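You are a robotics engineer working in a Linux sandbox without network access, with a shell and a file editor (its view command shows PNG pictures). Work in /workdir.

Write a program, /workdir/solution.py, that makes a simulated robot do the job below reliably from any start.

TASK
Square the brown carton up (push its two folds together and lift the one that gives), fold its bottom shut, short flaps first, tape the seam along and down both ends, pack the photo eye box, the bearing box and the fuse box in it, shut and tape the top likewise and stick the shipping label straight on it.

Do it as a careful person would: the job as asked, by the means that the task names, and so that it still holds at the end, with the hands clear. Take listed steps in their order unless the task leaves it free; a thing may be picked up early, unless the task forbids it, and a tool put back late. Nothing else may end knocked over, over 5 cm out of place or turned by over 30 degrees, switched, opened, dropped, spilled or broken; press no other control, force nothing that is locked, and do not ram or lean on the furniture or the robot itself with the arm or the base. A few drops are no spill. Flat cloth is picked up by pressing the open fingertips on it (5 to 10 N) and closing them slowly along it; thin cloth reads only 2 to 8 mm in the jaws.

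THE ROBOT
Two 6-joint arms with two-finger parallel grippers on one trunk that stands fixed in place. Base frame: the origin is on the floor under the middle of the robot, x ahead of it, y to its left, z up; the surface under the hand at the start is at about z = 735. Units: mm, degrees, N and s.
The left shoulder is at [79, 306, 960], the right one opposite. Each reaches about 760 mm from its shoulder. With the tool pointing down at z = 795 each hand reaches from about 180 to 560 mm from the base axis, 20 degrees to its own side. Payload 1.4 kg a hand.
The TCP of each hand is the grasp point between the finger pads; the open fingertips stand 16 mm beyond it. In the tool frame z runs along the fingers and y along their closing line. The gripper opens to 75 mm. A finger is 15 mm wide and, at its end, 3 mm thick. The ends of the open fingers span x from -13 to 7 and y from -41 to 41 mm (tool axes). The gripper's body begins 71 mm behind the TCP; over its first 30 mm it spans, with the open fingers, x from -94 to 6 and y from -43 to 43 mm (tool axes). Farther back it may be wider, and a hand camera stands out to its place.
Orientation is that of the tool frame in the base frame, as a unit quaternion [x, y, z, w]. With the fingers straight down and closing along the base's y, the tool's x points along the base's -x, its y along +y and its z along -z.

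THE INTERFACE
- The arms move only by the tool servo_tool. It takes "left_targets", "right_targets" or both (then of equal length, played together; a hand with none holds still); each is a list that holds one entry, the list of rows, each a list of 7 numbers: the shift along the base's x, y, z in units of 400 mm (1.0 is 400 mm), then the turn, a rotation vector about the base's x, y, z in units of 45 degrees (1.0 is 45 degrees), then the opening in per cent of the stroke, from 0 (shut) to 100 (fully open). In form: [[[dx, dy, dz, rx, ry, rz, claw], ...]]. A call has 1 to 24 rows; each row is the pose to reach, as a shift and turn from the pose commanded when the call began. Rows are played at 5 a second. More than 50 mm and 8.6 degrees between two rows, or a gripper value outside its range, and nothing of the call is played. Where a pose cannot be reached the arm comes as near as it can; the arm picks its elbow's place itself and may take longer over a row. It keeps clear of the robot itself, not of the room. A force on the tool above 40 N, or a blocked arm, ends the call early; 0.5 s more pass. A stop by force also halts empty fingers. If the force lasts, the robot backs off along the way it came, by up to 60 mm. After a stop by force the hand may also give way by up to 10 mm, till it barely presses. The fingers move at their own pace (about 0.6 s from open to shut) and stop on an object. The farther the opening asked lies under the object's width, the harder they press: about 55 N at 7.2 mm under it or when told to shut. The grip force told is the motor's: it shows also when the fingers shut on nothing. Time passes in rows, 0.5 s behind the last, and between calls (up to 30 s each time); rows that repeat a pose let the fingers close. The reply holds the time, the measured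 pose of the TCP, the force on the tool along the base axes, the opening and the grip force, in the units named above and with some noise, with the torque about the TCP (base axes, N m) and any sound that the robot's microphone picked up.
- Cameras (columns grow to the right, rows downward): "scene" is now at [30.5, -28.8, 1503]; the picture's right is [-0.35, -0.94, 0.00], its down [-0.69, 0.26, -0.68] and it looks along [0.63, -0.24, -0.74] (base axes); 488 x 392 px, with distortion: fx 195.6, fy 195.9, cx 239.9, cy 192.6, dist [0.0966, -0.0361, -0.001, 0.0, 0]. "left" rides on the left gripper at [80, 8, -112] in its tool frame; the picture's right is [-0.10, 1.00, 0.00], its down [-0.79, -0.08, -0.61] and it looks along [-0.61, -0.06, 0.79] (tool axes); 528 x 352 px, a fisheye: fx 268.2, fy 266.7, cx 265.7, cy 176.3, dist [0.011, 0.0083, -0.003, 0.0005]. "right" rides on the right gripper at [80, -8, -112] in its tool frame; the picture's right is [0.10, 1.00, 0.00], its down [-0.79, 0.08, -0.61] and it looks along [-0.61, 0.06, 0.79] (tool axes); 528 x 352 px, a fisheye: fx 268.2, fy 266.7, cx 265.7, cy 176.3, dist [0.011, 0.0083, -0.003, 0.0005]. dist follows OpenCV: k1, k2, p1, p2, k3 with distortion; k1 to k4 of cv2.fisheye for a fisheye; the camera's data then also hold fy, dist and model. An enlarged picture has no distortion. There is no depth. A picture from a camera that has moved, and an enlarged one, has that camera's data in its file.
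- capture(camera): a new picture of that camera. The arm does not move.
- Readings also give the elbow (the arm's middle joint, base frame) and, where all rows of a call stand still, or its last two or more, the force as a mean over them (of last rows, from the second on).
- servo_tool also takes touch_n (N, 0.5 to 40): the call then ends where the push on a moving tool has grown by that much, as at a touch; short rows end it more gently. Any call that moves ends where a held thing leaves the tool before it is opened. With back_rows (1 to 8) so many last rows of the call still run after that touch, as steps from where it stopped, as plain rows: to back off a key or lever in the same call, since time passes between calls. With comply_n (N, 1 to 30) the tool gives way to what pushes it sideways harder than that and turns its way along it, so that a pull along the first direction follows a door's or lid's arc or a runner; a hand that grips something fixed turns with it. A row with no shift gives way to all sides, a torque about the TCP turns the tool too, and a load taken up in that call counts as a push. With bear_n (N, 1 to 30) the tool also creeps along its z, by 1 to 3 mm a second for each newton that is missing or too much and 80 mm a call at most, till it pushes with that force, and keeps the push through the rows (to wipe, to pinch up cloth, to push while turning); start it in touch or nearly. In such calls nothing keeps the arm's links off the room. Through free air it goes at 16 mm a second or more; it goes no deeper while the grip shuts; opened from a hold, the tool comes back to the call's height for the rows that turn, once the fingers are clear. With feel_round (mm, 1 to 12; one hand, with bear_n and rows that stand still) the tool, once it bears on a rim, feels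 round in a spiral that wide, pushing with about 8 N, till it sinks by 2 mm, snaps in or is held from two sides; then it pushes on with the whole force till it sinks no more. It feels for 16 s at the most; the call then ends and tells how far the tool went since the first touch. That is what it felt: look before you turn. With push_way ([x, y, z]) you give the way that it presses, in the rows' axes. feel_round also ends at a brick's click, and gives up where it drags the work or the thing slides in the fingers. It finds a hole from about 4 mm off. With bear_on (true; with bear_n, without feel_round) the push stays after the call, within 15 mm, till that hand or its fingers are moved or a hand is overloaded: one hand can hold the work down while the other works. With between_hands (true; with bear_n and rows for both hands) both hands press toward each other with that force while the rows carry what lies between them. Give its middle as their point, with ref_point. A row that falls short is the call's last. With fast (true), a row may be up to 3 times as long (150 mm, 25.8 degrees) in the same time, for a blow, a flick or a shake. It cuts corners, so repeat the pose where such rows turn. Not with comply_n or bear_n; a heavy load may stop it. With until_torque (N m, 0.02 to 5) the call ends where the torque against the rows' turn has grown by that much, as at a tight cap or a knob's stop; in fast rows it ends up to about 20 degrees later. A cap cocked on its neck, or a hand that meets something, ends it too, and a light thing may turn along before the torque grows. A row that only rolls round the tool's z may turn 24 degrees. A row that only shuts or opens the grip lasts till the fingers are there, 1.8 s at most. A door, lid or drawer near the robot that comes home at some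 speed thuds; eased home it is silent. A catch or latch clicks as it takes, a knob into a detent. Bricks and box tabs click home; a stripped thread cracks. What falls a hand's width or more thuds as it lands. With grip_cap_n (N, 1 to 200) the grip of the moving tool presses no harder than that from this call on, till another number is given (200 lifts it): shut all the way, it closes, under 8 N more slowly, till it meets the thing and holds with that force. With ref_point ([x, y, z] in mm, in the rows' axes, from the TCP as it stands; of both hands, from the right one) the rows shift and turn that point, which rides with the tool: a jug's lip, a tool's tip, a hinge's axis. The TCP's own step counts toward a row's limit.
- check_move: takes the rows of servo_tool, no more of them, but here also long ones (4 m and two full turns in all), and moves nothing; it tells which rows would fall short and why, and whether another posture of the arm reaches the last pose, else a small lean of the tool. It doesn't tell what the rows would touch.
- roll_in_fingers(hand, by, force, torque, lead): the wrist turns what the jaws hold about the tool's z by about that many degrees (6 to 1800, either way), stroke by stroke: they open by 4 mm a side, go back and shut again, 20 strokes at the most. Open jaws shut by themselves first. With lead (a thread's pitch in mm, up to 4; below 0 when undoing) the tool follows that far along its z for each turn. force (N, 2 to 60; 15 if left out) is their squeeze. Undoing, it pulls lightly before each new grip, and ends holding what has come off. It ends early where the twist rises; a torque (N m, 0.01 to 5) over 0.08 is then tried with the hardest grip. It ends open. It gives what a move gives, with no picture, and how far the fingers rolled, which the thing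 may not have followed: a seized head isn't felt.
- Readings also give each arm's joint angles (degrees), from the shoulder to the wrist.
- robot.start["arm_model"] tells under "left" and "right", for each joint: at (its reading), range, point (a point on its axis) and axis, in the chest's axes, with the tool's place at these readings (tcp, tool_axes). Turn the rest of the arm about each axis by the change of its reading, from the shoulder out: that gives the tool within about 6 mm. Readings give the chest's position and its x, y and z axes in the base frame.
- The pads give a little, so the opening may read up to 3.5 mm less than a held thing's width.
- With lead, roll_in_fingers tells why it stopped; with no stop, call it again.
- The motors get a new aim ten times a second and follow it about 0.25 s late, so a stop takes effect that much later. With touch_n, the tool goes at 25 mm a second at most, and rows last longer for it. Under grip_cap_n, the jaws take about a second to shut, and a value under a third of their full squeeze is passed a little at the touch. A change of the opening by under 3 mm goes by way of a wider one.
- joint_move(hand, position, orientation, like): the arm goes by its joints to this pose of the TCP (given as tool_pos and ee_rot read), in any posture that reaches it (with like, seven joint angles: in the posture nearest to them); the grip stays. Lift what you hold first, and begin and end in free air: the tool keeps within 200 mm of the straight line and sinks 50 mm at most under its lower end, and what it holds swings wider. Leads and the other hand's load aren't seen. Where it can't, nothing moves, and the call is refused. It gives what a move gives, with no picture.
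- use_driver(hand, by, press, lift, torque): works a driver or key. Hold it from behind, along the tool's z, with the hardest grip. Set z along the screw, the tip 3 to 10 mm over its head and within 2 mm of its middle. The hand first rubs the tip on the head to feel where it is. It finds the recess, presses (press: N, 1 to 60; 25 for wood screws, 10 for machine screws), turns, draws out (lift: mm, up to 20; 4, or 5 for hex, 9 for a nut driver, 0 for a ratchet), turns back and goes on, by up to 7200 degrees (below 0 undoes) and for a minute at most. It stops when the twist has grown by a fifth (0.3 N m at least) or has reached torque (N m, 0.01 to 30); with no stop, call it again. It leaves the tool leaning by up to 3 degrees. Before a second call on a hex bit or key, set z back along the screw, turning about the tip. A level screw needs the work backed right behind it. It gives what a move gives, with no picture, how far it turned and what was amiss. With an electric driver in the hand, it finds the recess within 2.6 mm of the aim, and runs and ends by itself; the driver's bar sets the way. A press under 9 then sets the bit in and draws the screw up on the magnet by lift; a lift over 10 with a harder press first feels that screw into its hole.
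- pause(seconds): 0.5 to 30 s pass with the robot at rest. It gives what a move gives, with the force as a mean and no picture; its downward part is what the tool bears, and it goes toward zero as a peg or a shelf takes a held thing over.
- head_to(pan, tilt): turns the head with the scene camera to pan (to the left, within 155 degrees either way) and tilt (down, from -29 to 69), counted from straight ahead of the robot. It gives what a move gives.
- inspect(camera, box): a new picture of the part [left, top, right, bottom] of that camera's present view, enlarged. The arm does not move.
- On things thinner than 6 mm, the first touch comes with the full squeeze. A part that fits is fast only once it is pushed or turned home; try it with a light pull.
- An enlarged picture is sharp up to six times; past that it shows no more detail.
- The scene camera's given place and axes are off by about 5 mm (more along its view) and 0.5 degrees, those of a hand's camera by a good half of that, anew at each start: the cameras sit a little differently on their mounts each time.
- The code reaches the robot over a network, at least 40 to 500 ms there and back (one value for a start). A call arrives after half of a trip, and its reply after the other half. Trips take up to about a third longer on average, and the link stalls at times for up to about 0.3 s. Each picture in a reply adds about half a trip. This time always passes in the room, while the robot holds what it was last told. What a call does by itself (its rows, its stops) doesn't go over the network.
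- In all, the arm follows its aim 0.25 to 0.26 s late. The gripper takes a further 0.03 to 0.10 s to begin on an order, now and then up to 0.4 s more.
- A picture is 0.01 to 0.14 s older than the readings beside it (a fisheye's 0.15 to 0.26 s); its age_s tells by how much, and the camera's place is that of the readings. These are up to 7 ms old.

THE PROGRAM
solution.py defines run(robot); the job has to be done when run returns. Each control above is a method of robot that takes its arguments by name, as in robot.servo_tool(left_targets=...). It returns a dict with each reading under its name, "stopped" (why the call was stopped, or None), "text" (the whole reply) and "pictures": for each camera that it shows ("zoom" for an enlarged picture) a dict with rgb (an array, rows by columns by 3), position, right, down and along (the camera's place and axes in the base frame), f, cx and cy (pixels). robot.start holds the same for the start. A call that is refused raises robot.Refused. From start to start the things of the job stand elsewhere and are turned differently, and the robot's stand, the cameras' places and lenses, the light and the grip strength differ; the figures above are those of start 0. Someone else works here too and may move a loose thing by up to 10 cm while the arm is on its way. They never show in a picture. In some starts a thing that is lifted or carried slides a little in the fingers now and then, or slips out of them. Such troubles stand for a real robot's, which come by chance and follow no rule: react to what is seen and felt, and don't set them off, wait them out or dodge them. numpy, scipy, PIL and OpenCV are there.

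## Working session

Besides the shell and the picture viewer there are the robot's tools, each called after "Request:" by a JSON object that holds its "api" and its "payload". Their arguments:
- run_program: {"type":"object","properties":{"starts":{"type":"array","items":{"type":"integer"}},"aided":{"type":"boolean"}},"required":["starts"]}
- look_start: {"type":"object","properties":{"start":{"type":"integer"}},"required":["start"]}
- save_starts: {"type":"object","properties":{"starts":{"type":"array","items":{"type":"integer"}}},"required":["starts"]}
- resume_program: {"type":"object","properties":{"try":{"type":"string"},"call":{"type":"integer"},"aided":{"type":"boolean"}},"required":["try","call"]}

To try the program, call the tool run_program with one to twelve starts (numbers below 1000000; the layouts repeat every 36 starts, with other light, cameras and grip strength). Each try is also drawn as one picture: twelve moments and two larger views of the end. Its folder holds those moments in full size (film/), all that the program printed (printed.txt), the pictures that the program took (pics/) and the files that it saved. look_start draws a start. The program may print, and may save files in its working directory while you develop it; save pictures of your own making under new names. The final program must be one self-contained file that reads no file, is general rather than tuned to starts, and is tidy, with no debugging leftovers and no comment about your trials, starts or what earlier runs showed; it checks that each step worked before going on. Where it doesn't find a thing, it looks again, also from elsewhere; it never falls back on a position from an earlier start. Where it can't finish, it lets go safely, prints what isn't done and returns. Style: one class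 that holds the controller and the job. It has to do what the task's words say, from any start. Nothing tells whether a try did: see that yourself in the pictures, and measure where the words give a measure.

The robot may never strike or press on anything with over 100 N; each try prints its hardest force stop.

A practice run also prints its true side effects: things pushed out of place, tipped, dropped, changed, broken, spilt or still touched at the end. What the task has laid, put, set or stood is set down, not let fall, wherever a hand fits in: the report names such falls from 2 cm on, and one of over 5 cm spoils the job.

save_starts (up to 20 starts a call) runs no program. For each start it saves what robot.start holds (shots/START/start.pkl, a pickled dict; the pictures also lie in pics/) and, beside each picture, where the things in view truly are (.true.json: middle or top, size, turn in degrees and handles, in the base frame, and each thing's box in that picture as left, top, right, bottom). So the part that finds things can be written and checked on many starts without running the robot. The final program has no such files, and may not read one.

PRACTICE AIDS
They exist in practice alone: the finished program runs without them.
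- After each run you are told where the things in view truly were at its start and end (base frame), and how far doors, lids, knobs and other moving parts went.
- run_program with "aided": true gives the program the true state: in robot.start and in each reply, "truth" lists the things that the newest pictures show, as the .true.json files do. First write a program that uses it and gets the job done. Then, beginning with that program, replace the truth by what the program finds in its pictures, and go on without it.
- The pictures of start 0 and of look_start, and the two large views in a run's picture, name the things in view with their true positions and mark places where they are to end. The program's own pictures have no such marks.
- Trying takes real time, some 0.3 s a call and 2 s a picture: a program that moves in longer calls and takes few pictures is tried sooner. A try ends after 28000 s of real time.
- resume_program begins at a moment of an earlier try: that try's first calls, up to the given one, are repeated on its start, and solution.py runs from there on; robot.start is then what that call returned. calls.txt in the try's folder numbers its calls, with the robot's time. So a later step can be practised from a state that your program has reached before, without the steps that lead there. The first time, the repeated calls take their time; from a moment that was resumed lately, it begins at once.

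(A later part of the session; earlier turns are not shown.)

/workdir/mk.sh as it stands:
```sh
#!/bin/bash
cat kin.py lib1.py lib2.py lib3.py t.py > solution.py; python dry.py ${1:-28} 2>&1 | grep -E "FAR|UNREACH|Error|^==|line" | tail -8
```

```bash
cd /workdir && ls && cat t.py
```

```text
L.py
a1.py
a10.py
a2.py
a3.py
a4.py
a5.py
a6.py
a7.py
a8.py
a8b.py
a9.py
dry.py
kin.py
kin0.py
last.sh
lib0.py
lib1.py
lib2.py
lib3.py
mk.sh
mont.py
pics
runs
shots
solution.py
start0
sum.py
t.py
tb.py
v
vis0.py
def qmove(b,**kw):
    q0={h:ik(h,*b.cmd[h])[0] for h in kw}; n=1
    while True:
        P={h:[fk(h,q0[h]+(kw[h]-q0[h])*j/n) for j in range(n+1)] for h in kw}
        if all(np.linalg.norm(u[0]-v[0])<44 and np.linalg.norm(rv(u[1]@v[1].T))<8.2 for p in P.values() for u,v in zip(p,p[1:])): break
        n+=1+n//8
    b.path(step=45,ang=8.4,hold=1,**{h:[(p,R,0) for p,R in P[h][1:]] for h in kw})
def run(robot):
    b=B(robot); b.quiet=True; log={'views':[],'hand':[],'start':{k:{a:v for a,v in p.items() if a!='rgb'} for k,p in robot.start['pictures'].items()}}
    T={t['name']:t for t in robot.start['truth']}
    park={h:ik(h,np.array([175,500*SIDE[h],990.]),rot(Z,60*SIDE[h])@DOWN)[0] for h in SIDE}
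    qmove(b,**park)
    b.r=robot.head_to(pan=-15.,tilt=56.)
    log['scene']=b.cap('scene'); T.update({t['name']:t for t in b.truth})
    for P,s in (([480,130,735],800),([520,-400,735],900)): log['views'].append(b.zoom(P,s)); T.update({t['name']:t for t in b.truth})
    log['truth']=T; c=T['brown carton']; C=np.array(c['centre'])+75*rot(Z,c['yaw'])[:,0]
    log['close']={'carton':b.zoom(C,560)}
    for n,s in (('photo eye box',300),('bearing box',300),('fuse box',300),('shipping label',300),('red tape gun',440)): log['close'][n]=b.zoom(T[n]['centre'],s)
    if abs(c['yaw']-13)<2:
        log['leaflet']=b.zoom(T['carton leaflet']['centre'],460); b.zoom(np.array(T['carton leaflet']['centre'])+[-40,-90,-70],240)
        rng=np.random.default_rng(3); log['probe']=[]
        qmove(b,right=ik('right',np.array([400,-250,950.]),rot(Y,-25)@DOWN)[0]); p0,R0=b.cmd['right']
        while len(log['probe'])<150:
            R=rot(Z,rng.uniform(-20,90))@rot(Y,-rng.uniform(-10,80))@DOWN@rot(Z,rng.uniform(-110,110)); p=np.array([rng.uniform(130,380),rng.uniform(-250,50),rng.uniform(750,980)])
            q,m=ik('right',p,R); P=chain('right',q)[2]
            if m<3 or min(P[4][0],(p+R@[80,0,-112])[0],(p+R@[-94,0,-90])[0])>200: continue
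            rows=[[float(x) for x in list((a-p0)/400)+list(rv(R@R0.T)/45)+[0]] for a in (p+[100,0,0],p)]
            log['probe'].append((p,R,robot.check_move(right_targets=[rows])['text']))
        qmove(b,right=park['right'])
    rng=np.random.default_rng(1)
    for h in SIDE:
        other=np.mean([T[n]['centre'] for n in ('photo eye box','bearing box','fuse box','shipping label')],0) if h=='left' else np.array(T['red tape gun']['centre'])
        A=C+(other-C)*(.55 if h=='left' else .05); cand=[]
        for _ in range(3000):
            R=rot(Z,rng.uniform(-70,70)-SIDE[h]*30)@rot(Y,-rng.uniform(-5,45))@rot(X,rng.uniform(-35,35))@DOWN@rot(Z,rng.uniform(-50,50))
            cam=A+rng.normal(0,20,3)-R@unit([-.35,0,.94])*rng.uniform(280,400); p=cam-R@[80,0,-112]
            q,m=ik(h,p,R); pts=np.array([p+R@TIP,cam,p+R@[-94,40,-80],p+R@[-94,-40,-80],chain(h,q)[2][4]])
            if m>8 and pts[:,2].min()>870 and pts[:,0].max()<520 and pts[:,0].min()>190 and R[2,2]<-.55: cand.append(q)
            if len(cand)>=150: break
        cand=np.array(cand); pick=[cand[0]]
        while len(pick)<8: pick.append(cand[np.argmax(np.min(np.linalg.norm((cand[:,None]-np.array(pick))*[2,1,1,1,1,.7],axis=2),axis=1))])
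        q=park[h]
        while pick:
            q=pick.pop(int(np.argmin([np.linalg.norm(a-q) for a in pick])))
            qmove(b,**{h:q}); b.cap(h)
            log['hand'].append(dict(h=h,r={k:v for k,v in b.r.items() if k.startswith(h)},cam=b.cam[h],cmd=b.cmd[h],truth=b.truth))
        qmove(b,**{h:park[h]})
    pickle.dump(log,open('log.pkl','wb'))
```

```bash
cd /workdir && cat kin.py lib1.py lib2.py lib3.py
```

```text
import numpy as np, time, pickle
from scipy.spatial.transform import Rotation as Rot
np.set_printoptions(precision=1,suppress=True,linewidth=200)
def unit(v):
    v=np.array(v,float); return v/np.linalg.norm(v)
def frame(z,y):
    z=unit(z); y=np.array(y,float); y=unit(y-z*(y@z))
    return np.column_stack([np.cross(y,z),y,z])
def rot(axis,deg):
    return Rot.from_rotvec(unit(axis)*np.radians(deg)).as_matrix()
X,Y,Z=np.eye(3)
DOWN=frame([0,0,-1],[0,1,0])
FWD=frame([1,0,0],[0,1,0])
SIDE={'left':1,'right':-1}
# q = (yaw to the left, shoulder, elbow, wrist pitch, wrist yaw to the left, roll about tool z)
def from_read(h,a):
    s=SIDE[h]
    return np.array([-s*a[0],a[1],a[3],a[4],s*(a[5]-90),-s*a[6]])
def limits(h):
    lo=np.array([-148,-88,2,-88,-88,-118.]);hi=np.array([173,118,175,88,88,118.])
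    if h=='left': lo[0],hi[0]=-173,148
    return lo,hi
def chain(h,q):
    R=rot(Z,q[0]); p=np.array([60,300*SIDE[h],960.]); P=[p];A=[Z]
    p=p+R@[20,0,0]; P.append(p);A.append(R@Y); R=R@rot(Y,q[1])
    p=p+R@[0,0,264]; P.append(p);A.append(R@Y); R=R@rot(Y,q[2]-90)
    p=p+R@[245,0,60]; P.append(p);A.append(R@Y); R=R@rot(Y,q[3])
    p=p+R@[74,0,0]; P.append(p);A.append(R@Z); R=R@rot(Z,q[4])
    P.append(p);A.append(R@X); R=R@rot(X,q[5])
    p=p+R@[166.3,0,-44]
    return p,R@FWD,np.array(P),np.array(A)
def fk(h,q): return chain(h,q)[:2]
def ik(h,p,R):
    W=np.array(p)-44*R[:,0]-166.3*R[:,2]-[60,300*SIDE[h],960.]
    yaw=np.degrees(np.arctan2(W[1],W[0])); Ry=rot(Z,-yaw)
    W=Ry@W; T=Ry@R; z=T[:,2]
    best=None
    for sg in (1,):
        pitch=np.degrees(np.arctan2(-z[2]*sg,z[0]*sg))
        if pitch<-120: pitch+=360
        wy=np.degrees(np.arcsin(np.clip(z[1],-1,1)))
        M=(rot(Y,pitch)@rot(Z,wy)).T@T@FWD.T
        roll=np.degrees(np.arctan2(M[2,1],M[1,1]))
        c=np.array([W[0]-20-74*np.cos(np.radians(pitch)),W[2]+74*np.sin(np.radians(pitch))])
        d=np.linalg.norm(c); a,b=264,np.hypot(245,60)
        ce=(a*a+b*b-d*d)/(2*a*b); cs=(a*a+d*d-b*b)/(2*a*d)
        inner=np.degrees(np.arccos(np.clip(ce,-1,1)))
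        sh=np.degrees(np.arctan2(c[0],c[1])-np.arccos(np.clip(cs,-1,1)))
        el=180-inner+np.degrees(np.arctan2(60,245))
        q=np.array([yaw,sh,el,pitch-sh-el+90,wy,roll])
        lo,hi=limits(h)
        m=min(np.min(q-lo),np.min(hi-q),(a+b-d)/2)
    return q,m
import cv2
def project(cam,P):
    d=np.atleast_2d(P)-np.array(cam['position'])
    x,y,z=d@np.array(cam['right']),d@np.array(cam['down']),d@np.array(cam['along'])
    m=cam.get('model'); k=cam.get('dist')
    if m=='fisheye':
        r=np.hypot(x,y)+1e-9; t=np.arctan2(r,z); td=t*(1+k[0]*t**2+k[1]*t**4+k[2]*t**6+k[3]*t**8)
        u,v=x/r*td,y/r*td
    else:
        u,v=x/z,y/z
        if m=='radial':
            r2=u*u+v*v; g=1+k[0]*r2+k[1]*r2**2+k[4]*r2**3
            u,v=u*g+2*k[2]*u*v+k[3]*(r2+2*u*u),v*g+k[2]*(r2+2*v*v)+2*k[3]*u*v
    return np.column_stack([cam['cx']+cam['f']*u,cam['cy']+cam.get('fy',cam['f'])*v])
def rv(R): return np.degrees(Rot.from_matrix(R).as_rotvec())
def mat(v): return Rot.from_rotvec(np.radians(v)).as_matrix()
class B:
    def __init__(s,robot,state=None):
        s.robot=robot; s.r=robot.start
        if 'left_tool_pos' not in s.r: s.r=robot.pause(seconds=0.5)
        s.cmd={h:s.read(h) for h in SIDE}
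        s.grip={h:100. if s.r[h+'_gripper_width']>70 else 0. for h in s.cmd}
        s.cam={}
        s.quiet=False
    def read(s,h):
        return np.array(s.r[h+'_tool_pos'],float),Rot.from_quat(s.r[h+'_ee_rot']).as_matrix()
    def path(s,step=30,ang=7,hold=0,**kw):
        way={h:kw.pop(h) for h in SIDE if h in kw}
        way={h:(w if isinstance(w,list) else [w]) for h,w in way.items()}
        n=max(len(w) for w in way.values())
        rows={h:[] for h in way}; cur={h:s.cmd[h] for h in way}
        for i in range(n):
            nx={h:w[min(i,len(w)-1)] for h,w in way.items()}
            nx={h:(cur[h][0] if t[0] is None else np.array(t[0],float),cur[h][1] if len(t)<2 or t[1] is None else t[1],t[2] if len(t)>2 else None) for h,t in nx.items()}
            k=int(max([1]+[np.ceil(np.linalg.norm(nx[h][0]-cur[h][0])/step-1e-6) for h in way]+[np.ceil(np.linalg.norm(rv(nx[h][1]@cur[h][1].T))/ang-1e-6) for h in way]))
            for h in way:
                if nx[h][2] is not None: s.grip[h]=nx[h][2]
                v=rv(nx[h][1]@cur[h][1].T)
                for j in range(1,k+1): rows[h].append((cur[h][0]+(nx[h][0]-cur[h][0])*j/k,mat(v*j/k)@cur[h][1],s.grip[h]))
                cur[h]=nx[h][:2]
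        for h in way:
            rows[h]+=[rows[h][-1]]*hold
            m=[ik(h,p,R)[1] for p,R,g in rows[h]]
            if min(m)<1: 
                j=int(np.argmin(m)); print('UNREACHABLE',h,j,rows[h][j][0],ik(h,*rows[h][j][:2])[0]); raise RuntimeError('reach')
        N=len(rows[h])
        a=0
        while a<N:
            arg={h+'_targets':[[[float(x) for x in list((p-s.cmd[h][0])/400)+list(rv(R@s.cmd[h][1].T)/45)+[g]] for p,R,g in rows[h][a:a+24]]] for h in way}
            s.r=s.robot.servo_tool(**arg,**kw)
            for h in way: s.cmd[h]=rows[h][a:a+24][-1][:2]
            odd=[k+': '+str(v) for k,v in s.r.items() if not k.startswith(('left_','right_','chest','head','time','truth','pictures','text','stopped','left joints','right joints'))]
            if odd: print(odd)
            if s.r['stopped']:
                print('STOP',s.r['stopped'])
                for h in way: s.cmd[h]=s.read(h)
                if 'left the tool' not in s.r['stopped']: break
                a+=max(1,int(s.r['stopped'].split('row ')[1].split()[0].strip(':,'))-1)
            else: a+=24
        if not s.quiet:
          for h in way:
            a,b=s.read(h)
            print(f"{s.r['time_s']:.0f}s",h[0],a,'err',a-s.cmd[h][0],rv(b@s.cmd[h][1].T),'F',s.r[h+'_ft_force'],'w',s.r[h+'_gripper_width'])
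        return s.r
    def go(s,h,p,R=None,g=None,**kw): return s.path(**{h:(p,R,g)},**kw)
    def rel(s,h,d,R=None,g=None,**kw): return s.go(h,s.cmd[h][0]+d,None if R is None else R@s.cmd[h][1],g,**kw)
    def cap(s,c):
        r=s.robot.capture(camera=c); s.cam[c]=r['pictures'][c]; s.truth=r.get('truth'); return s.cam[c]
    def head(s,P):
        d=np.array(P)-[0,0,1503]
        s.r=s.robot.head_to(pan=float(np.degrees(np.arctan2(d[1],d[0]))),tilt=float(min(69,np.degrees(np.arctan2(-d[2],np.hypot(*d[:2])-30)))))
        s.cap('scene')
    def zoom(s,P,size=500,c='scene'):
        if c!='scene' or c not in s.cam: s.cap(c)
        cam=s.cam[c]; u,v=project(cam,P)[0]; H,W=cam['rgb'].shape[:2]
        w=size/2*cam['f']/np.linalg.norm(np.array(P)-cam['position']); h=w*H/W
        u=np.clip(u,w,W-w);v=np.clip(v,h,H-h)
        r=s.robot.inspect(camera=c,box=[int(u-w),int(v-h),int(u+w),int(v+h)]); s.truth=r.get('truth')
        return r['pictures']['zoom']
def grav(h,q):
    p,R,P,A=chain(h,q)
    com=[((P[1]+P[2])/2,1.4,1),((P[2]+P[3])/2,1.0,2),(P[4],.45,3),(P[4]+R[:,2]*25,.35,4),(p+R@[-44,0,-95],.65,5)]
    t=np.zeros(6)
    for c,m,j in com:
        for i in range(j+1): t[i]+=A[i]@np.cross((c-P[i])/1000,[0,0,-9.81*m])
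    return t*[0,.05,.05,.5,.4,0]
CAL={'left':(np.array([.26,.16,.05,2.17,-.03,1.17]),np.array([12.17,-.59,1.67])),'right':(np.array([.23,-.73,-.14,6.24,-1.46,-1.38]),np.array([24.72,4.87,-6.34]))}
TIP=np.array([0,0,16.])
def to_true(h,p,R):
    q=ik(h,p,R)[0]; p,R=fk(h,q+CAL[h][0]+grav(h,q)); return p+CAL[h][1],R
KP=np.array([80,80,80,10,10,10.])
def to_cmd(h,p,R,F=None):
    q=ik(h,p-CAL[h][1],R)[0]; dq=0
    if F is not None:
        t,_,P,A=chain(h,q); tau=sum(np.cross(A,(t+R@TIP+o-P)/1000)@f for o,f in (F if isinstance(F,tuple) else ((0,F),))); dq=np.degrees(tau/KP)+tau*[0,.05,.05,.5,.4,0]
    return fk(h,q-CAL[h][0]-grav(h,q)+dq)
class T(B):
    """paths of the true fingertip"""
    want={}
    def tip(s,h,cmd=False):
        p,R=to_true(h,*(s.cmd[h] if cmd else s.read(h))); return p+R@TIP,R
    def mv(s,**kw):
        hs=[h for h in SIDE if h in kw]
        for h in hs:
            w=kw[h] if isinstance(kw[h],list) else [kw[h]]; o=[]; p,R=s.want.get(h) or s.tip(h,True)
            for t in w:
                p=p if t[0] is None else np.array(t[0],float); R=R if len(t)<2 or t[1] is None else t[1]
                if ik(h,p-R@TIP-CAL[h][1],R)[1]<-8: print('FAR',h,p,ik(h,p-R@TIP-CAL[h][1],R)); raise RuntimeError('reach')
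                o.append((*to_cmd(h,p-R@TIP,R,t[3] if len(t)>3 else None),t[2] if len(t)>2 else None)); s.want[h]=(p,R)
            kw[h]=o
        q=s.quiet; s.quiet=True; r=s.path(**kw); s.quiet=q
        if not q: print(f"{s.r['time_s']:.0f}s",*[f"{h[0]} {s.tip(h)[0].round(1)} e{(s.tip(h)[0]-s.want[h][0]).round()} F{np.round(s.r[h+'_ft_force'])} w{s.r[h+'_gripper_width']:.0f}" for h in hs])
        return r
    def show(s,P,size=550):
        s.zoom(P,size); o=[]
        for t in s.truth or []:
            n=t['name']
            if 'now' in t: o.append(''.join(w[0] for w in n.split()[2:]).replace('bw','Bw')+f"={t['now']:.0f}")
            elif n in('brown carton','red tape gun'): o.append(f"{n[:3]}{t['centre']} y{t['yaw']:.0f} t{t['tilt']}")
        print('   ',' '.join(sorted(o)))
    def save(s,name): pickle.dump((s.cmd,s.grip),open(name+'.pkl','wb')); print('SAVED',name,s.r['time_s'])
    def load(s,f): s.cmd,s.grip=pickle.load(open('/workdir/runs/'+f+'.pkl','rb'))
class Counting:
    def __init__(s,robot,n): s.robot=robot; s.n=n; s.start=robot.start; s.Refused=robot.Refused; s.hook=None
    def __getattr__(s,k):
        f=getattr(s.robot,k)
        def g(**a):
            if s.hook: s.hook()
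            s.n+=1; return f(**a)
        return g
def begin(robot,tr=None,call=0):
    c=Counting(robot,call); b=T(c); log={}
    if tr:
        log=pickle.load(open(f'/workdir/runs/{tr}/states.pkl','rb')); b.cmd,b.grip,b.want=pickle.loads(log[call])
    def hook():
        log[c.n]=pickle.dumps((b.cmd,b.grip,b.want)); pickle.dump(log,open('states.pkl','wb'))
    c.hook=hook; b.end=hook
    b.mark=lambda name='':print('== call',c.n,name)
    return b
def cosd(a): return np.cos(np.radians(a))
def sind(a): return np.sin(np.radians(a))
def squeeze(h,C,yaw,w,lam,f,g=65,gam=35,lift=0):
    gam,cam,l0={'left':(32,-1,35),'right':(35,1,28)}[h]; lam=lam+l0
    Rz=rot(Z,yaw); n=-SIDE[h]*Rz@Y; l=Rz@X*cosd(lam)-Z*sind(lam)
    z=n*cosd(gam)+l*sind(gam); x=cam*(n*sind(gam)-l*cosd(gam))
    return (np.array(C)-n*w,frame(z,np.cross(z,x)),g,n*f+Z*lift)
def both(b,ways,**kw): return b.mv(left=[w('left') for w in ways],right=[w('right') for w in ways],**kw)
def jv(b,hold=1,**kw):
    """joint-space transit to true tip poses"""
    w={}
    for h,t in kw.items():
        t=t if isinstance(t,list) else [t]; q0=ik(h,*b.cmd[h])[0]; w[h]=[]
        for p,R,*g in t:
            p=np.array(p,float); q1=ik(h,*to_cmd(h,p-R@TIP,R,g[1] if len(g)>1 else None))[0]
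            w[h].append((q0,q1,g[0] if g else None)); q0=q1; b.want[h]=(p,R)
    rows={h:[] for h in w}
    for i in range(max(map(len,w.values()))):
        seg={h:w[h][i] if i<len(w[h]) else (w[h][-1][1],w[h][-1][1],None) for h in w}
        n=1
        while True:
            P={h:[fk(h,a+(c-a)*j/n) for j in range(n+1)] for h,(a,c,g) in seg.items()}
            if all(np.linalg.norm(u[0]-v[0])<40 and np.linalg.norm(rv(u[1]@v[1].T))<8.2 for p in P.values() for u,v in zip(p,p[1:])): break
            n+=1+n//8
        for h in w: rows[h]+=[(p,R,seg[h][2]) for p,R in P[h][1:]]
    q=b.quiet; b.quiet=True; b.path(step=45,ang=8.4,hold=hold,**rows); b.quiet=q
def crease(C,yaw,al,slack=0,back=0):
    def w(h):
        Rz=rot(Z,yaw); n=-SIDE[h]*Rz@Y; u=Z*cosd(al)+n*sind(al); v=n*cosd(al)-Z*sind(al)
        t=np.interp(al,[0,90,140],[28,22,16]); r=np.interp(al,[0,60,110,155],[56,52,52,50])
        P=C-n*110+u*r-v*(4.9+back)-Rz@X*35
        inward=(P-C)@n+110
        gap=np.interp(al,[0,110,140,150],[75,75,(inward+3.4-1.5+8)/cosd(t),(inward+3.4-1.5)/cosd(t)])+slack; gap=min(gap,75)
        R=Rz@rot(X,-SIDE[h]*t)@rot(Y,-8)@DOWN
        f=np.interp(al,[0,60,140,150],[0,3.5,4,0])*(back==0)
        return (P+SIDE[h]*R[:,1]*(gap/2+1.5),R,gap/.75,v*f)
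    return w

ROLLER=np.array([141.5,-50.5,0]); GRASP=np.array([-45,-18,-2.]); GT=rot(Y,-35)@DOWN; GTIP=GRASP+GT@TIP; GCOM=np.array([10,-3,-3.]); GW=5.
def gun_at(G,roller,F=(0,0,0),g=0,w=GW):
    tip=roller+G@(GTIP-ROLLER)
    return (tip,G@GT,g,((G@(GCOM-GTIP),Z*w),(roller-tip,np.array(F,float))))
def gunR(d,th):
    gx=-(cosd(th)*d+sind(th)*Z); gy=-sind(th)*d+cosd(th)*Z
    return np.column_stack([gx,gy,np.cross(gx,gy)])
def gun_now(b,d):
    p,R=b.tip('right'); G=R@GT.T
    return p+G@(ROLLER-GTIP),np.degrees(np.arctan2(-G[2,0],-G[:,0]@d)),np.degrees(np.arcsin(G[2,2]))
def gshow(b,P,d,size=450):
    b.show(P,size); r,th,ln=gun_now(b,d); s=f'    roller est {r} th{th:.0f} lean{ln:.0f}'
    for t in b.truth or []:
        if t['name']=='red tape gun':
            p,R=b.tip('right'); G=R@GT.T; o=p-G@GTIP
            s+=f" truth-est centre {np.array(t['centre'])-o} handle {np.array(t['handles'][0])-o-G@[-94,-18,0]}"
    print(s)
```

```bash
cd /workdir && ./mk.sh 19 2>&1 | tail -5
```

```text
(no output)
```

Request:
{"api": "run_program", "payload": {"starts": [19,27,26,8,1,4,13,32,21,16,2,34], "aided": true}}

```text
start 19: the program crashed; ended at 5 s after 10 calls; force stops 0; side effects: none; picture: runs/036_start19/film.png
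truly, at the start (base frame, mm): brown carton middle [478.0, -260.0, 737.0], turned 13.0 degrees; photo eye box middle [410.0, 181.0, 754.0], turned 29.0 degrees; brown carton inside top [488.0, -304.0, 813.0], turned 13.0 degrees; bearing box middle [590.0, 278.0, 750.0], turned -66.0 degrees; fuse box middle [510.0, 47.0, 748.0], turned 91.0 degrees; shipping label middle [607.0, 51.0, 810.0], turned -104.0 degrees; brown carton left top flap middle [425.0, -185.0, 743.0], turned to 0.0 degrees (shut 90.0, open 0.0); brown carton left wall middle [444.0, -268.0, 743.0], turned to 2.0 degrees (shut 90.0, open 0.0); brown carton front top flap middle [458.0, -174.0, 737.0], turned to 0.0 degrees (shut 90.0, open 0.0); brown carton left bottom flap middle [463.0, -351.0, 743.0], turned to 0.0 degrees (shut 90.0, open 0.0); brown carton front bottom flap middle [498.0, -347.0, 737.0], turned to 0.0 degrees (shut 90.0, open 0.0); brown carton back top flap middle [604.0, -140.0, 746.0], turned to 0.0 degrees (shut 90.0, open 0.0); brown carton back wall middle [624.0, -227.0, 746.0], turned to 178.0 degrees (shut 90.0, open 0.0); brown carton back bottom flap middle [644.0, -313.0, 746.0], turned to 0.0 degrees (shut 90.0, open 0.0); brown carton right top flap middle [639.0, -136.0, 739.0], turned to -0.0 degrees (shut 90.0, open 0.0)
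truly, at the end (base frame, mm): brown carton middle [478.0, -260.0, 737.0], turned 13.0 degrees; photo eye box middle [410.0, 181.0, 754.0], turned 29.0 degrees; brown carton inside top [488.0, -304.0, 813.0], turned 13.0 degrees; bearing box middle [590.0, 278.0, 750.0], turned -66.0 degrees; fuse box middle [510.0, 47.0, 748.0], turned 91.0 degrees; shipping label middle [607.0, 51.0, 810.0], turned -104.0 degrees; brown carton left bottom flap middle [463.0, -351.0, 743.0], turned to 0.0 degrees (shut 90.0, open 0.0); brown carton left wall middle [444.0, -268.0, 743.0], turned to 2.0 degrees (shut 90.0, open 0.0); brown carton front bottom flap middle [498.0, -347.0, 737.0], turned to 0.0 degrees (shut 90.0, open 0.0)
truly, parts that move: brown carton left top flap turns from 90 (shut) to 0 (open) degrees: 0 at the start, 0 to 0 on the way, 0 at the end; brown carton left wall turns from 90 (shut) to 0 (open) degrees: 2 at the start, 2 to 2 on the way, 2 at the end; brown carton front top flap turns from 90 (shut) to 0 (open) degrees: 0 at the start, 0 to 0 on the way, 0 at the end; brown carton left bottom flap turns from 90 (shut) to 0 (open) degrees: 0 at the start, 0 to 0 on the way, 0 at the end; brown carton front bottom flap turns from 90 (shut) to 0 (open) degrees: 0 at the start, 0 to 0 on the way, 0 at the end; brown carton back top flap turns from 90 (shut) to 0 (open) degrees: 0 at the start, 0 to 0 on the way, 0 at the end; brown carton back wall turns from 90 (shut) to 0 (open) degrees: 178 at the start, 178 to 178 on the way, 178 at the end; brown carton back bottom flap turns from 90 (shut) to 0 (open) degrees: 0 at the start, 0 to 0 on the way, 0 at the end
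Traceback (most recent call last):
  File "solution.py", line 265, in run
    for n,s in (('photo eye box',300),('bearing box',300),('fuse box',300),('shipping label',300),('red tape gun',440)): log['close'][n]=b.zoom(T[n]['centre'],s)
                                                                                                                                                ~^^^
KeyError: 'red tape gun'

start 27: the program ran to its end; ended at 62 s after 47 calls; force stops 0; side effects: none; picture: runs/036_start27/film.png
truly, at the start (base frame, mm): brown carton middle [432.0, -274.0, 737.0], turned -119.0 degrees; photo eye box middle [357.0, -40.0, 754.0], turned 31.0 degrees; brown carton inside top [393.0, -252.0, 813.0], turned -119.0 degrees; bearing box middle [600.0, -176.0, 750.0], turned -123.0 degrees; fuse box middle [335.0, 65.0, 748.0], turned -19.0 degrees; shipping label middle [463.0, 0.0, 810.0], turned -87.0 degrees; brown carton back bottom flap middle [281.0, -361.0, 746.0], turned to 0.0 degrees (shut 90.0, open 0.0); brown carton front bottom flap middle [354.0, -230.0, 737.0], turned to 0.0 degrees (shut 90.0, open 0.0); brown carton back wall middle [358.0, -404.0, 746.0], turned to 178.0 degrees (shut 90.0, open 0.0); brown carton left bottom flap middle [375.0, -201.0, 743.0], turned to 0.0 degrees (shut 90.0, open 0.0); brown carton left wall middle [449.0, -243.0, 743.0], turned to 2.0 degrees (shut 90.0, open 0.0); brown carton back top flap middle [436.0, -448.0, 746.0], turned to 0.0 degrees (shut 90.0, open 0.0); brown carton front top flap middle [509.0, -317.0, 737.0], turned to 0.0 degrees (shut 90.0, open 0.0); brown carton left top flap middle [523.0, -285.0, 743.0], turned to 0.0 degrees (shut 90.0, open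 0.0); label feeder middle [489.0, 2.0, 772.0], turned -87.0 degrees; red tape gun middle [411.0, -658.0, 764.0], turned -3.0 degrees
truly, at the end (base frame, mm): brown carton middle [432.0, -274.0, 737.0], turned -119.0 degrees; photo eye box middle [357.0, -40.0, 754.0], turned 31.0 degrees; brown carton inside top [393.0, -252.0, 813.0], turned -119.0 degrees; bearing box middle [600.0, -176.0, 750.0], turned -123.0 degrees; fuse box middle [335.0, 65.0, 748.0], turned -19.0 degrees; shipping label middle [463.0, 0.0, 810.0], turned -87.0 degrees; brown carton back bottom flap middle [281.0, -361.0, 746.0], turned to 0.0 degrees (shut 90.0, open 0.0); brown carton back wall middle [358.0, -404.0, 746.0], turned to 178.0 degrees (shut 90.0, open 0.0); brown carton back top flap middle [436.0, -448.0, 746.0], turned to 0.0 degrees (shut 90.0, open 0.0); red tape gun middle [411.0, -658.0, 764.0], turned -3.0 degrees; brown carton front bottom flap middle [354.0, -230.0, 737.0], turned to 0.0 degrees (shut 90.0, open 0.0); brown carton left bottom flap middle [375.0, -201.0, 743.0], turned to 0.0 degrees (shut 90.0, open 0.0); brown carton left wall middle [449.0, -243.0, 743.0], turned to 2.0 degrees (shut 90.0, open 0.0); brown carton front top flap middle [509.0, -317.0, 737.0], turned to 0.0 degrees (shut 90.0, open 0.0)
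truly, parts that move: brown carton back bottom flap turns from 90 (shut) to 0 (open) degrees: 0 at the start, 0 to 0 on the way, 0 at the end; brown carton front bottom flap turns from 90 (shut) to 0 (open) degrees: 0 at the start, 0 to 0 on the way, 0 at the end; brown carton back wall turns from 90 (shut) to 0 (open) degrees: 178 at the start, 178 to 178 on the way, 178 at the end; brown carton left bottom flap turns from 90 (shut) to 0 (open) degrees: 0 at the start, 0 to 0 on the way, 0 at the end; brown carton left wall turns from 90 (shut) to 0 (open) degrees: 2 at the start, 2 to 2 on the way, 2 at the end; brown carton back top flap turns from 90 (shut) to 0 (open) degrees: 0 at the start, 0 to 0 on the way, 0 at the end; brown carton front top flap turns from 90 (shut) to 0 (open) degrees: 0 at the start, 0 to 0 on the way, 0 at the end; brown carton left top flap turns from 90 (shut) to 0 (open) degrees: 0 at the start, 0 to 0 on the way, 0 at the end

start 26: the program ran to its end; ended at 63 s after 46 calls; force stops 0; side effects: none; picture: runs/036_start26/film.png
truly, at the start (base frame, mm): brown carton middle [456.0, -352.0, 737.0], turned -130.0 degrees; photo eye box middle [324.0, -170.0, 754.0], turned 18.0 degrees; brown carton inside top [421.0, -324.0, 813.0], turned -130.0 degrees; bearing box middle [379.0, 21.0, 750.0], turned 11.0 degrees; fuse box middle [323.0, 140.0, 748.0], turned -145.0 degrees; shipping label middle [489.0, -15.0, 810.0], turned -95.0 degrees; brown carton back bottom flap middle [291.0, -410.0, 746.0], turned to 0.0 degrees (shut 90.0, open 0.0); brown carton front bottom flap middle [388.0, -295.0, 737.0], turned to 0.0 degrees (shut 90.0, open 0.0); brown carton left bottom flap middle [413.0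, -271.0, 743.0], turned to 0.0 degrees (shut 90.0, open 0.0); brown carton back wall middle [359.0, -467.0, 746.0], turned to 178.0 degrees (shut 90.0, open 0.0); brown carton left wall middle [478.0, -325.0, 743.0], turned to 2.0 degrees (shut 90.0, open 0.0); brown carton back top flap middle [427.0, -524.0, 746.0], turned to 0.0 degrees (shut 90.0, open 0.0); brown carton front top flap middle [524.0, -410.0, 737.0], turned to 0.0 degrees (shut 90.0, open 0.0); brown carton left top flap middle [543.0, -380.0, 743.0], turned to 0.0 degrees (shut 90.0, open 0.0); label feeder middle [515.0, -17.0, 772.0], turned -95.0 degrees
truly, at the end (base frame, mm): photo eye box middle [324.0, -170.0, 754.0], turned 18.0 degrees; brown carton inside top [421.0, -324.0, 813.0], turned -130.0 degrees; bearing box middle [379.0, 21.0, 750.0], turned 11.0 degrees; fuse box middle [323.0, 140.0, 748.0], turned -145.0 degrees; shipping label middle [489.0, -15.0, 810.0], turned -95.0 degrees; brown carton back bottom flap middle [291.0, -410.0, 746.0], turned to 0.0 degrees (shut 90.0, open 0.0); brown carton back wall middle [359.0, -467.0, 746.0], turned to 178.0 degrees (shut 90.0, open 0.0); brown carton back top flap middle [427.0, -524.0, 746.0], turned to 0.0 degrees (shut 90.0, open 0.0); brown carton front bottom flap middle [388.0, -295.0, 737.0], turned to 0.0 degrees (shut 90.0, open 0.0); red tape gun middle [425.0, -672.0, 764.0], turned 17.0 degrees; brown carton left bottom flap middle [413.0, -271.0, 743.0], turned to 0.0 degrees (shut 90.0, open 0.0); brown carton left wall middle [478.0, -325.0, 743.0], turned to 2.0 degrees (shut 90.0, open 0.0); brown carton front top flap middle [524.0, -410.0, 737.0], turned to 0.0 degrees (shut 90.0, open 0.0)
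truly, parts that move: brown carton back bottom flap turns from 90 (shut) to 0 (open) degrees: 0 at the start, 0 to 0 on the way, 0 at the end; brown carton front bottom flap turns from 90 (shut) to 0 (open) degrees: 0 at the start, 0 to 0 on the way, 0 at the end; brown carton left bottom flap turns from 90 (shut) to 0 (open) degrees: 0 at the start, 0 to 0 on the way, 0 at the end; brown carton back wall turns from 90 (shut) to 0 (open) degrees: 178 at the start, 178 to 178 on the way, 178 at the end; brown carton left wall turns from 90 (shut) to 0 (open) degrees: 2 at the start, 2 to 2 on the way, 2 at the end; brown carton back top flap turns from 90 (shut) to 0 (open) degrees: 0 at the start, 0 to 0 on the way, 0 at the end; brown carton front top flap turns from 90 (shut) to 0 (open) degrees: 0 at the start, 0 to 0 on the way, 0 at the end; brown carton left top flap turns from 90 (shut) to 0 (open) degrees: 0 at the start, 0 to 0 on the way, 0 at the end

start 8: the program ran to its end; ended at 59 s after 45 calls; force stops 0; side effects: none; picture: runs/036_start8/film.png
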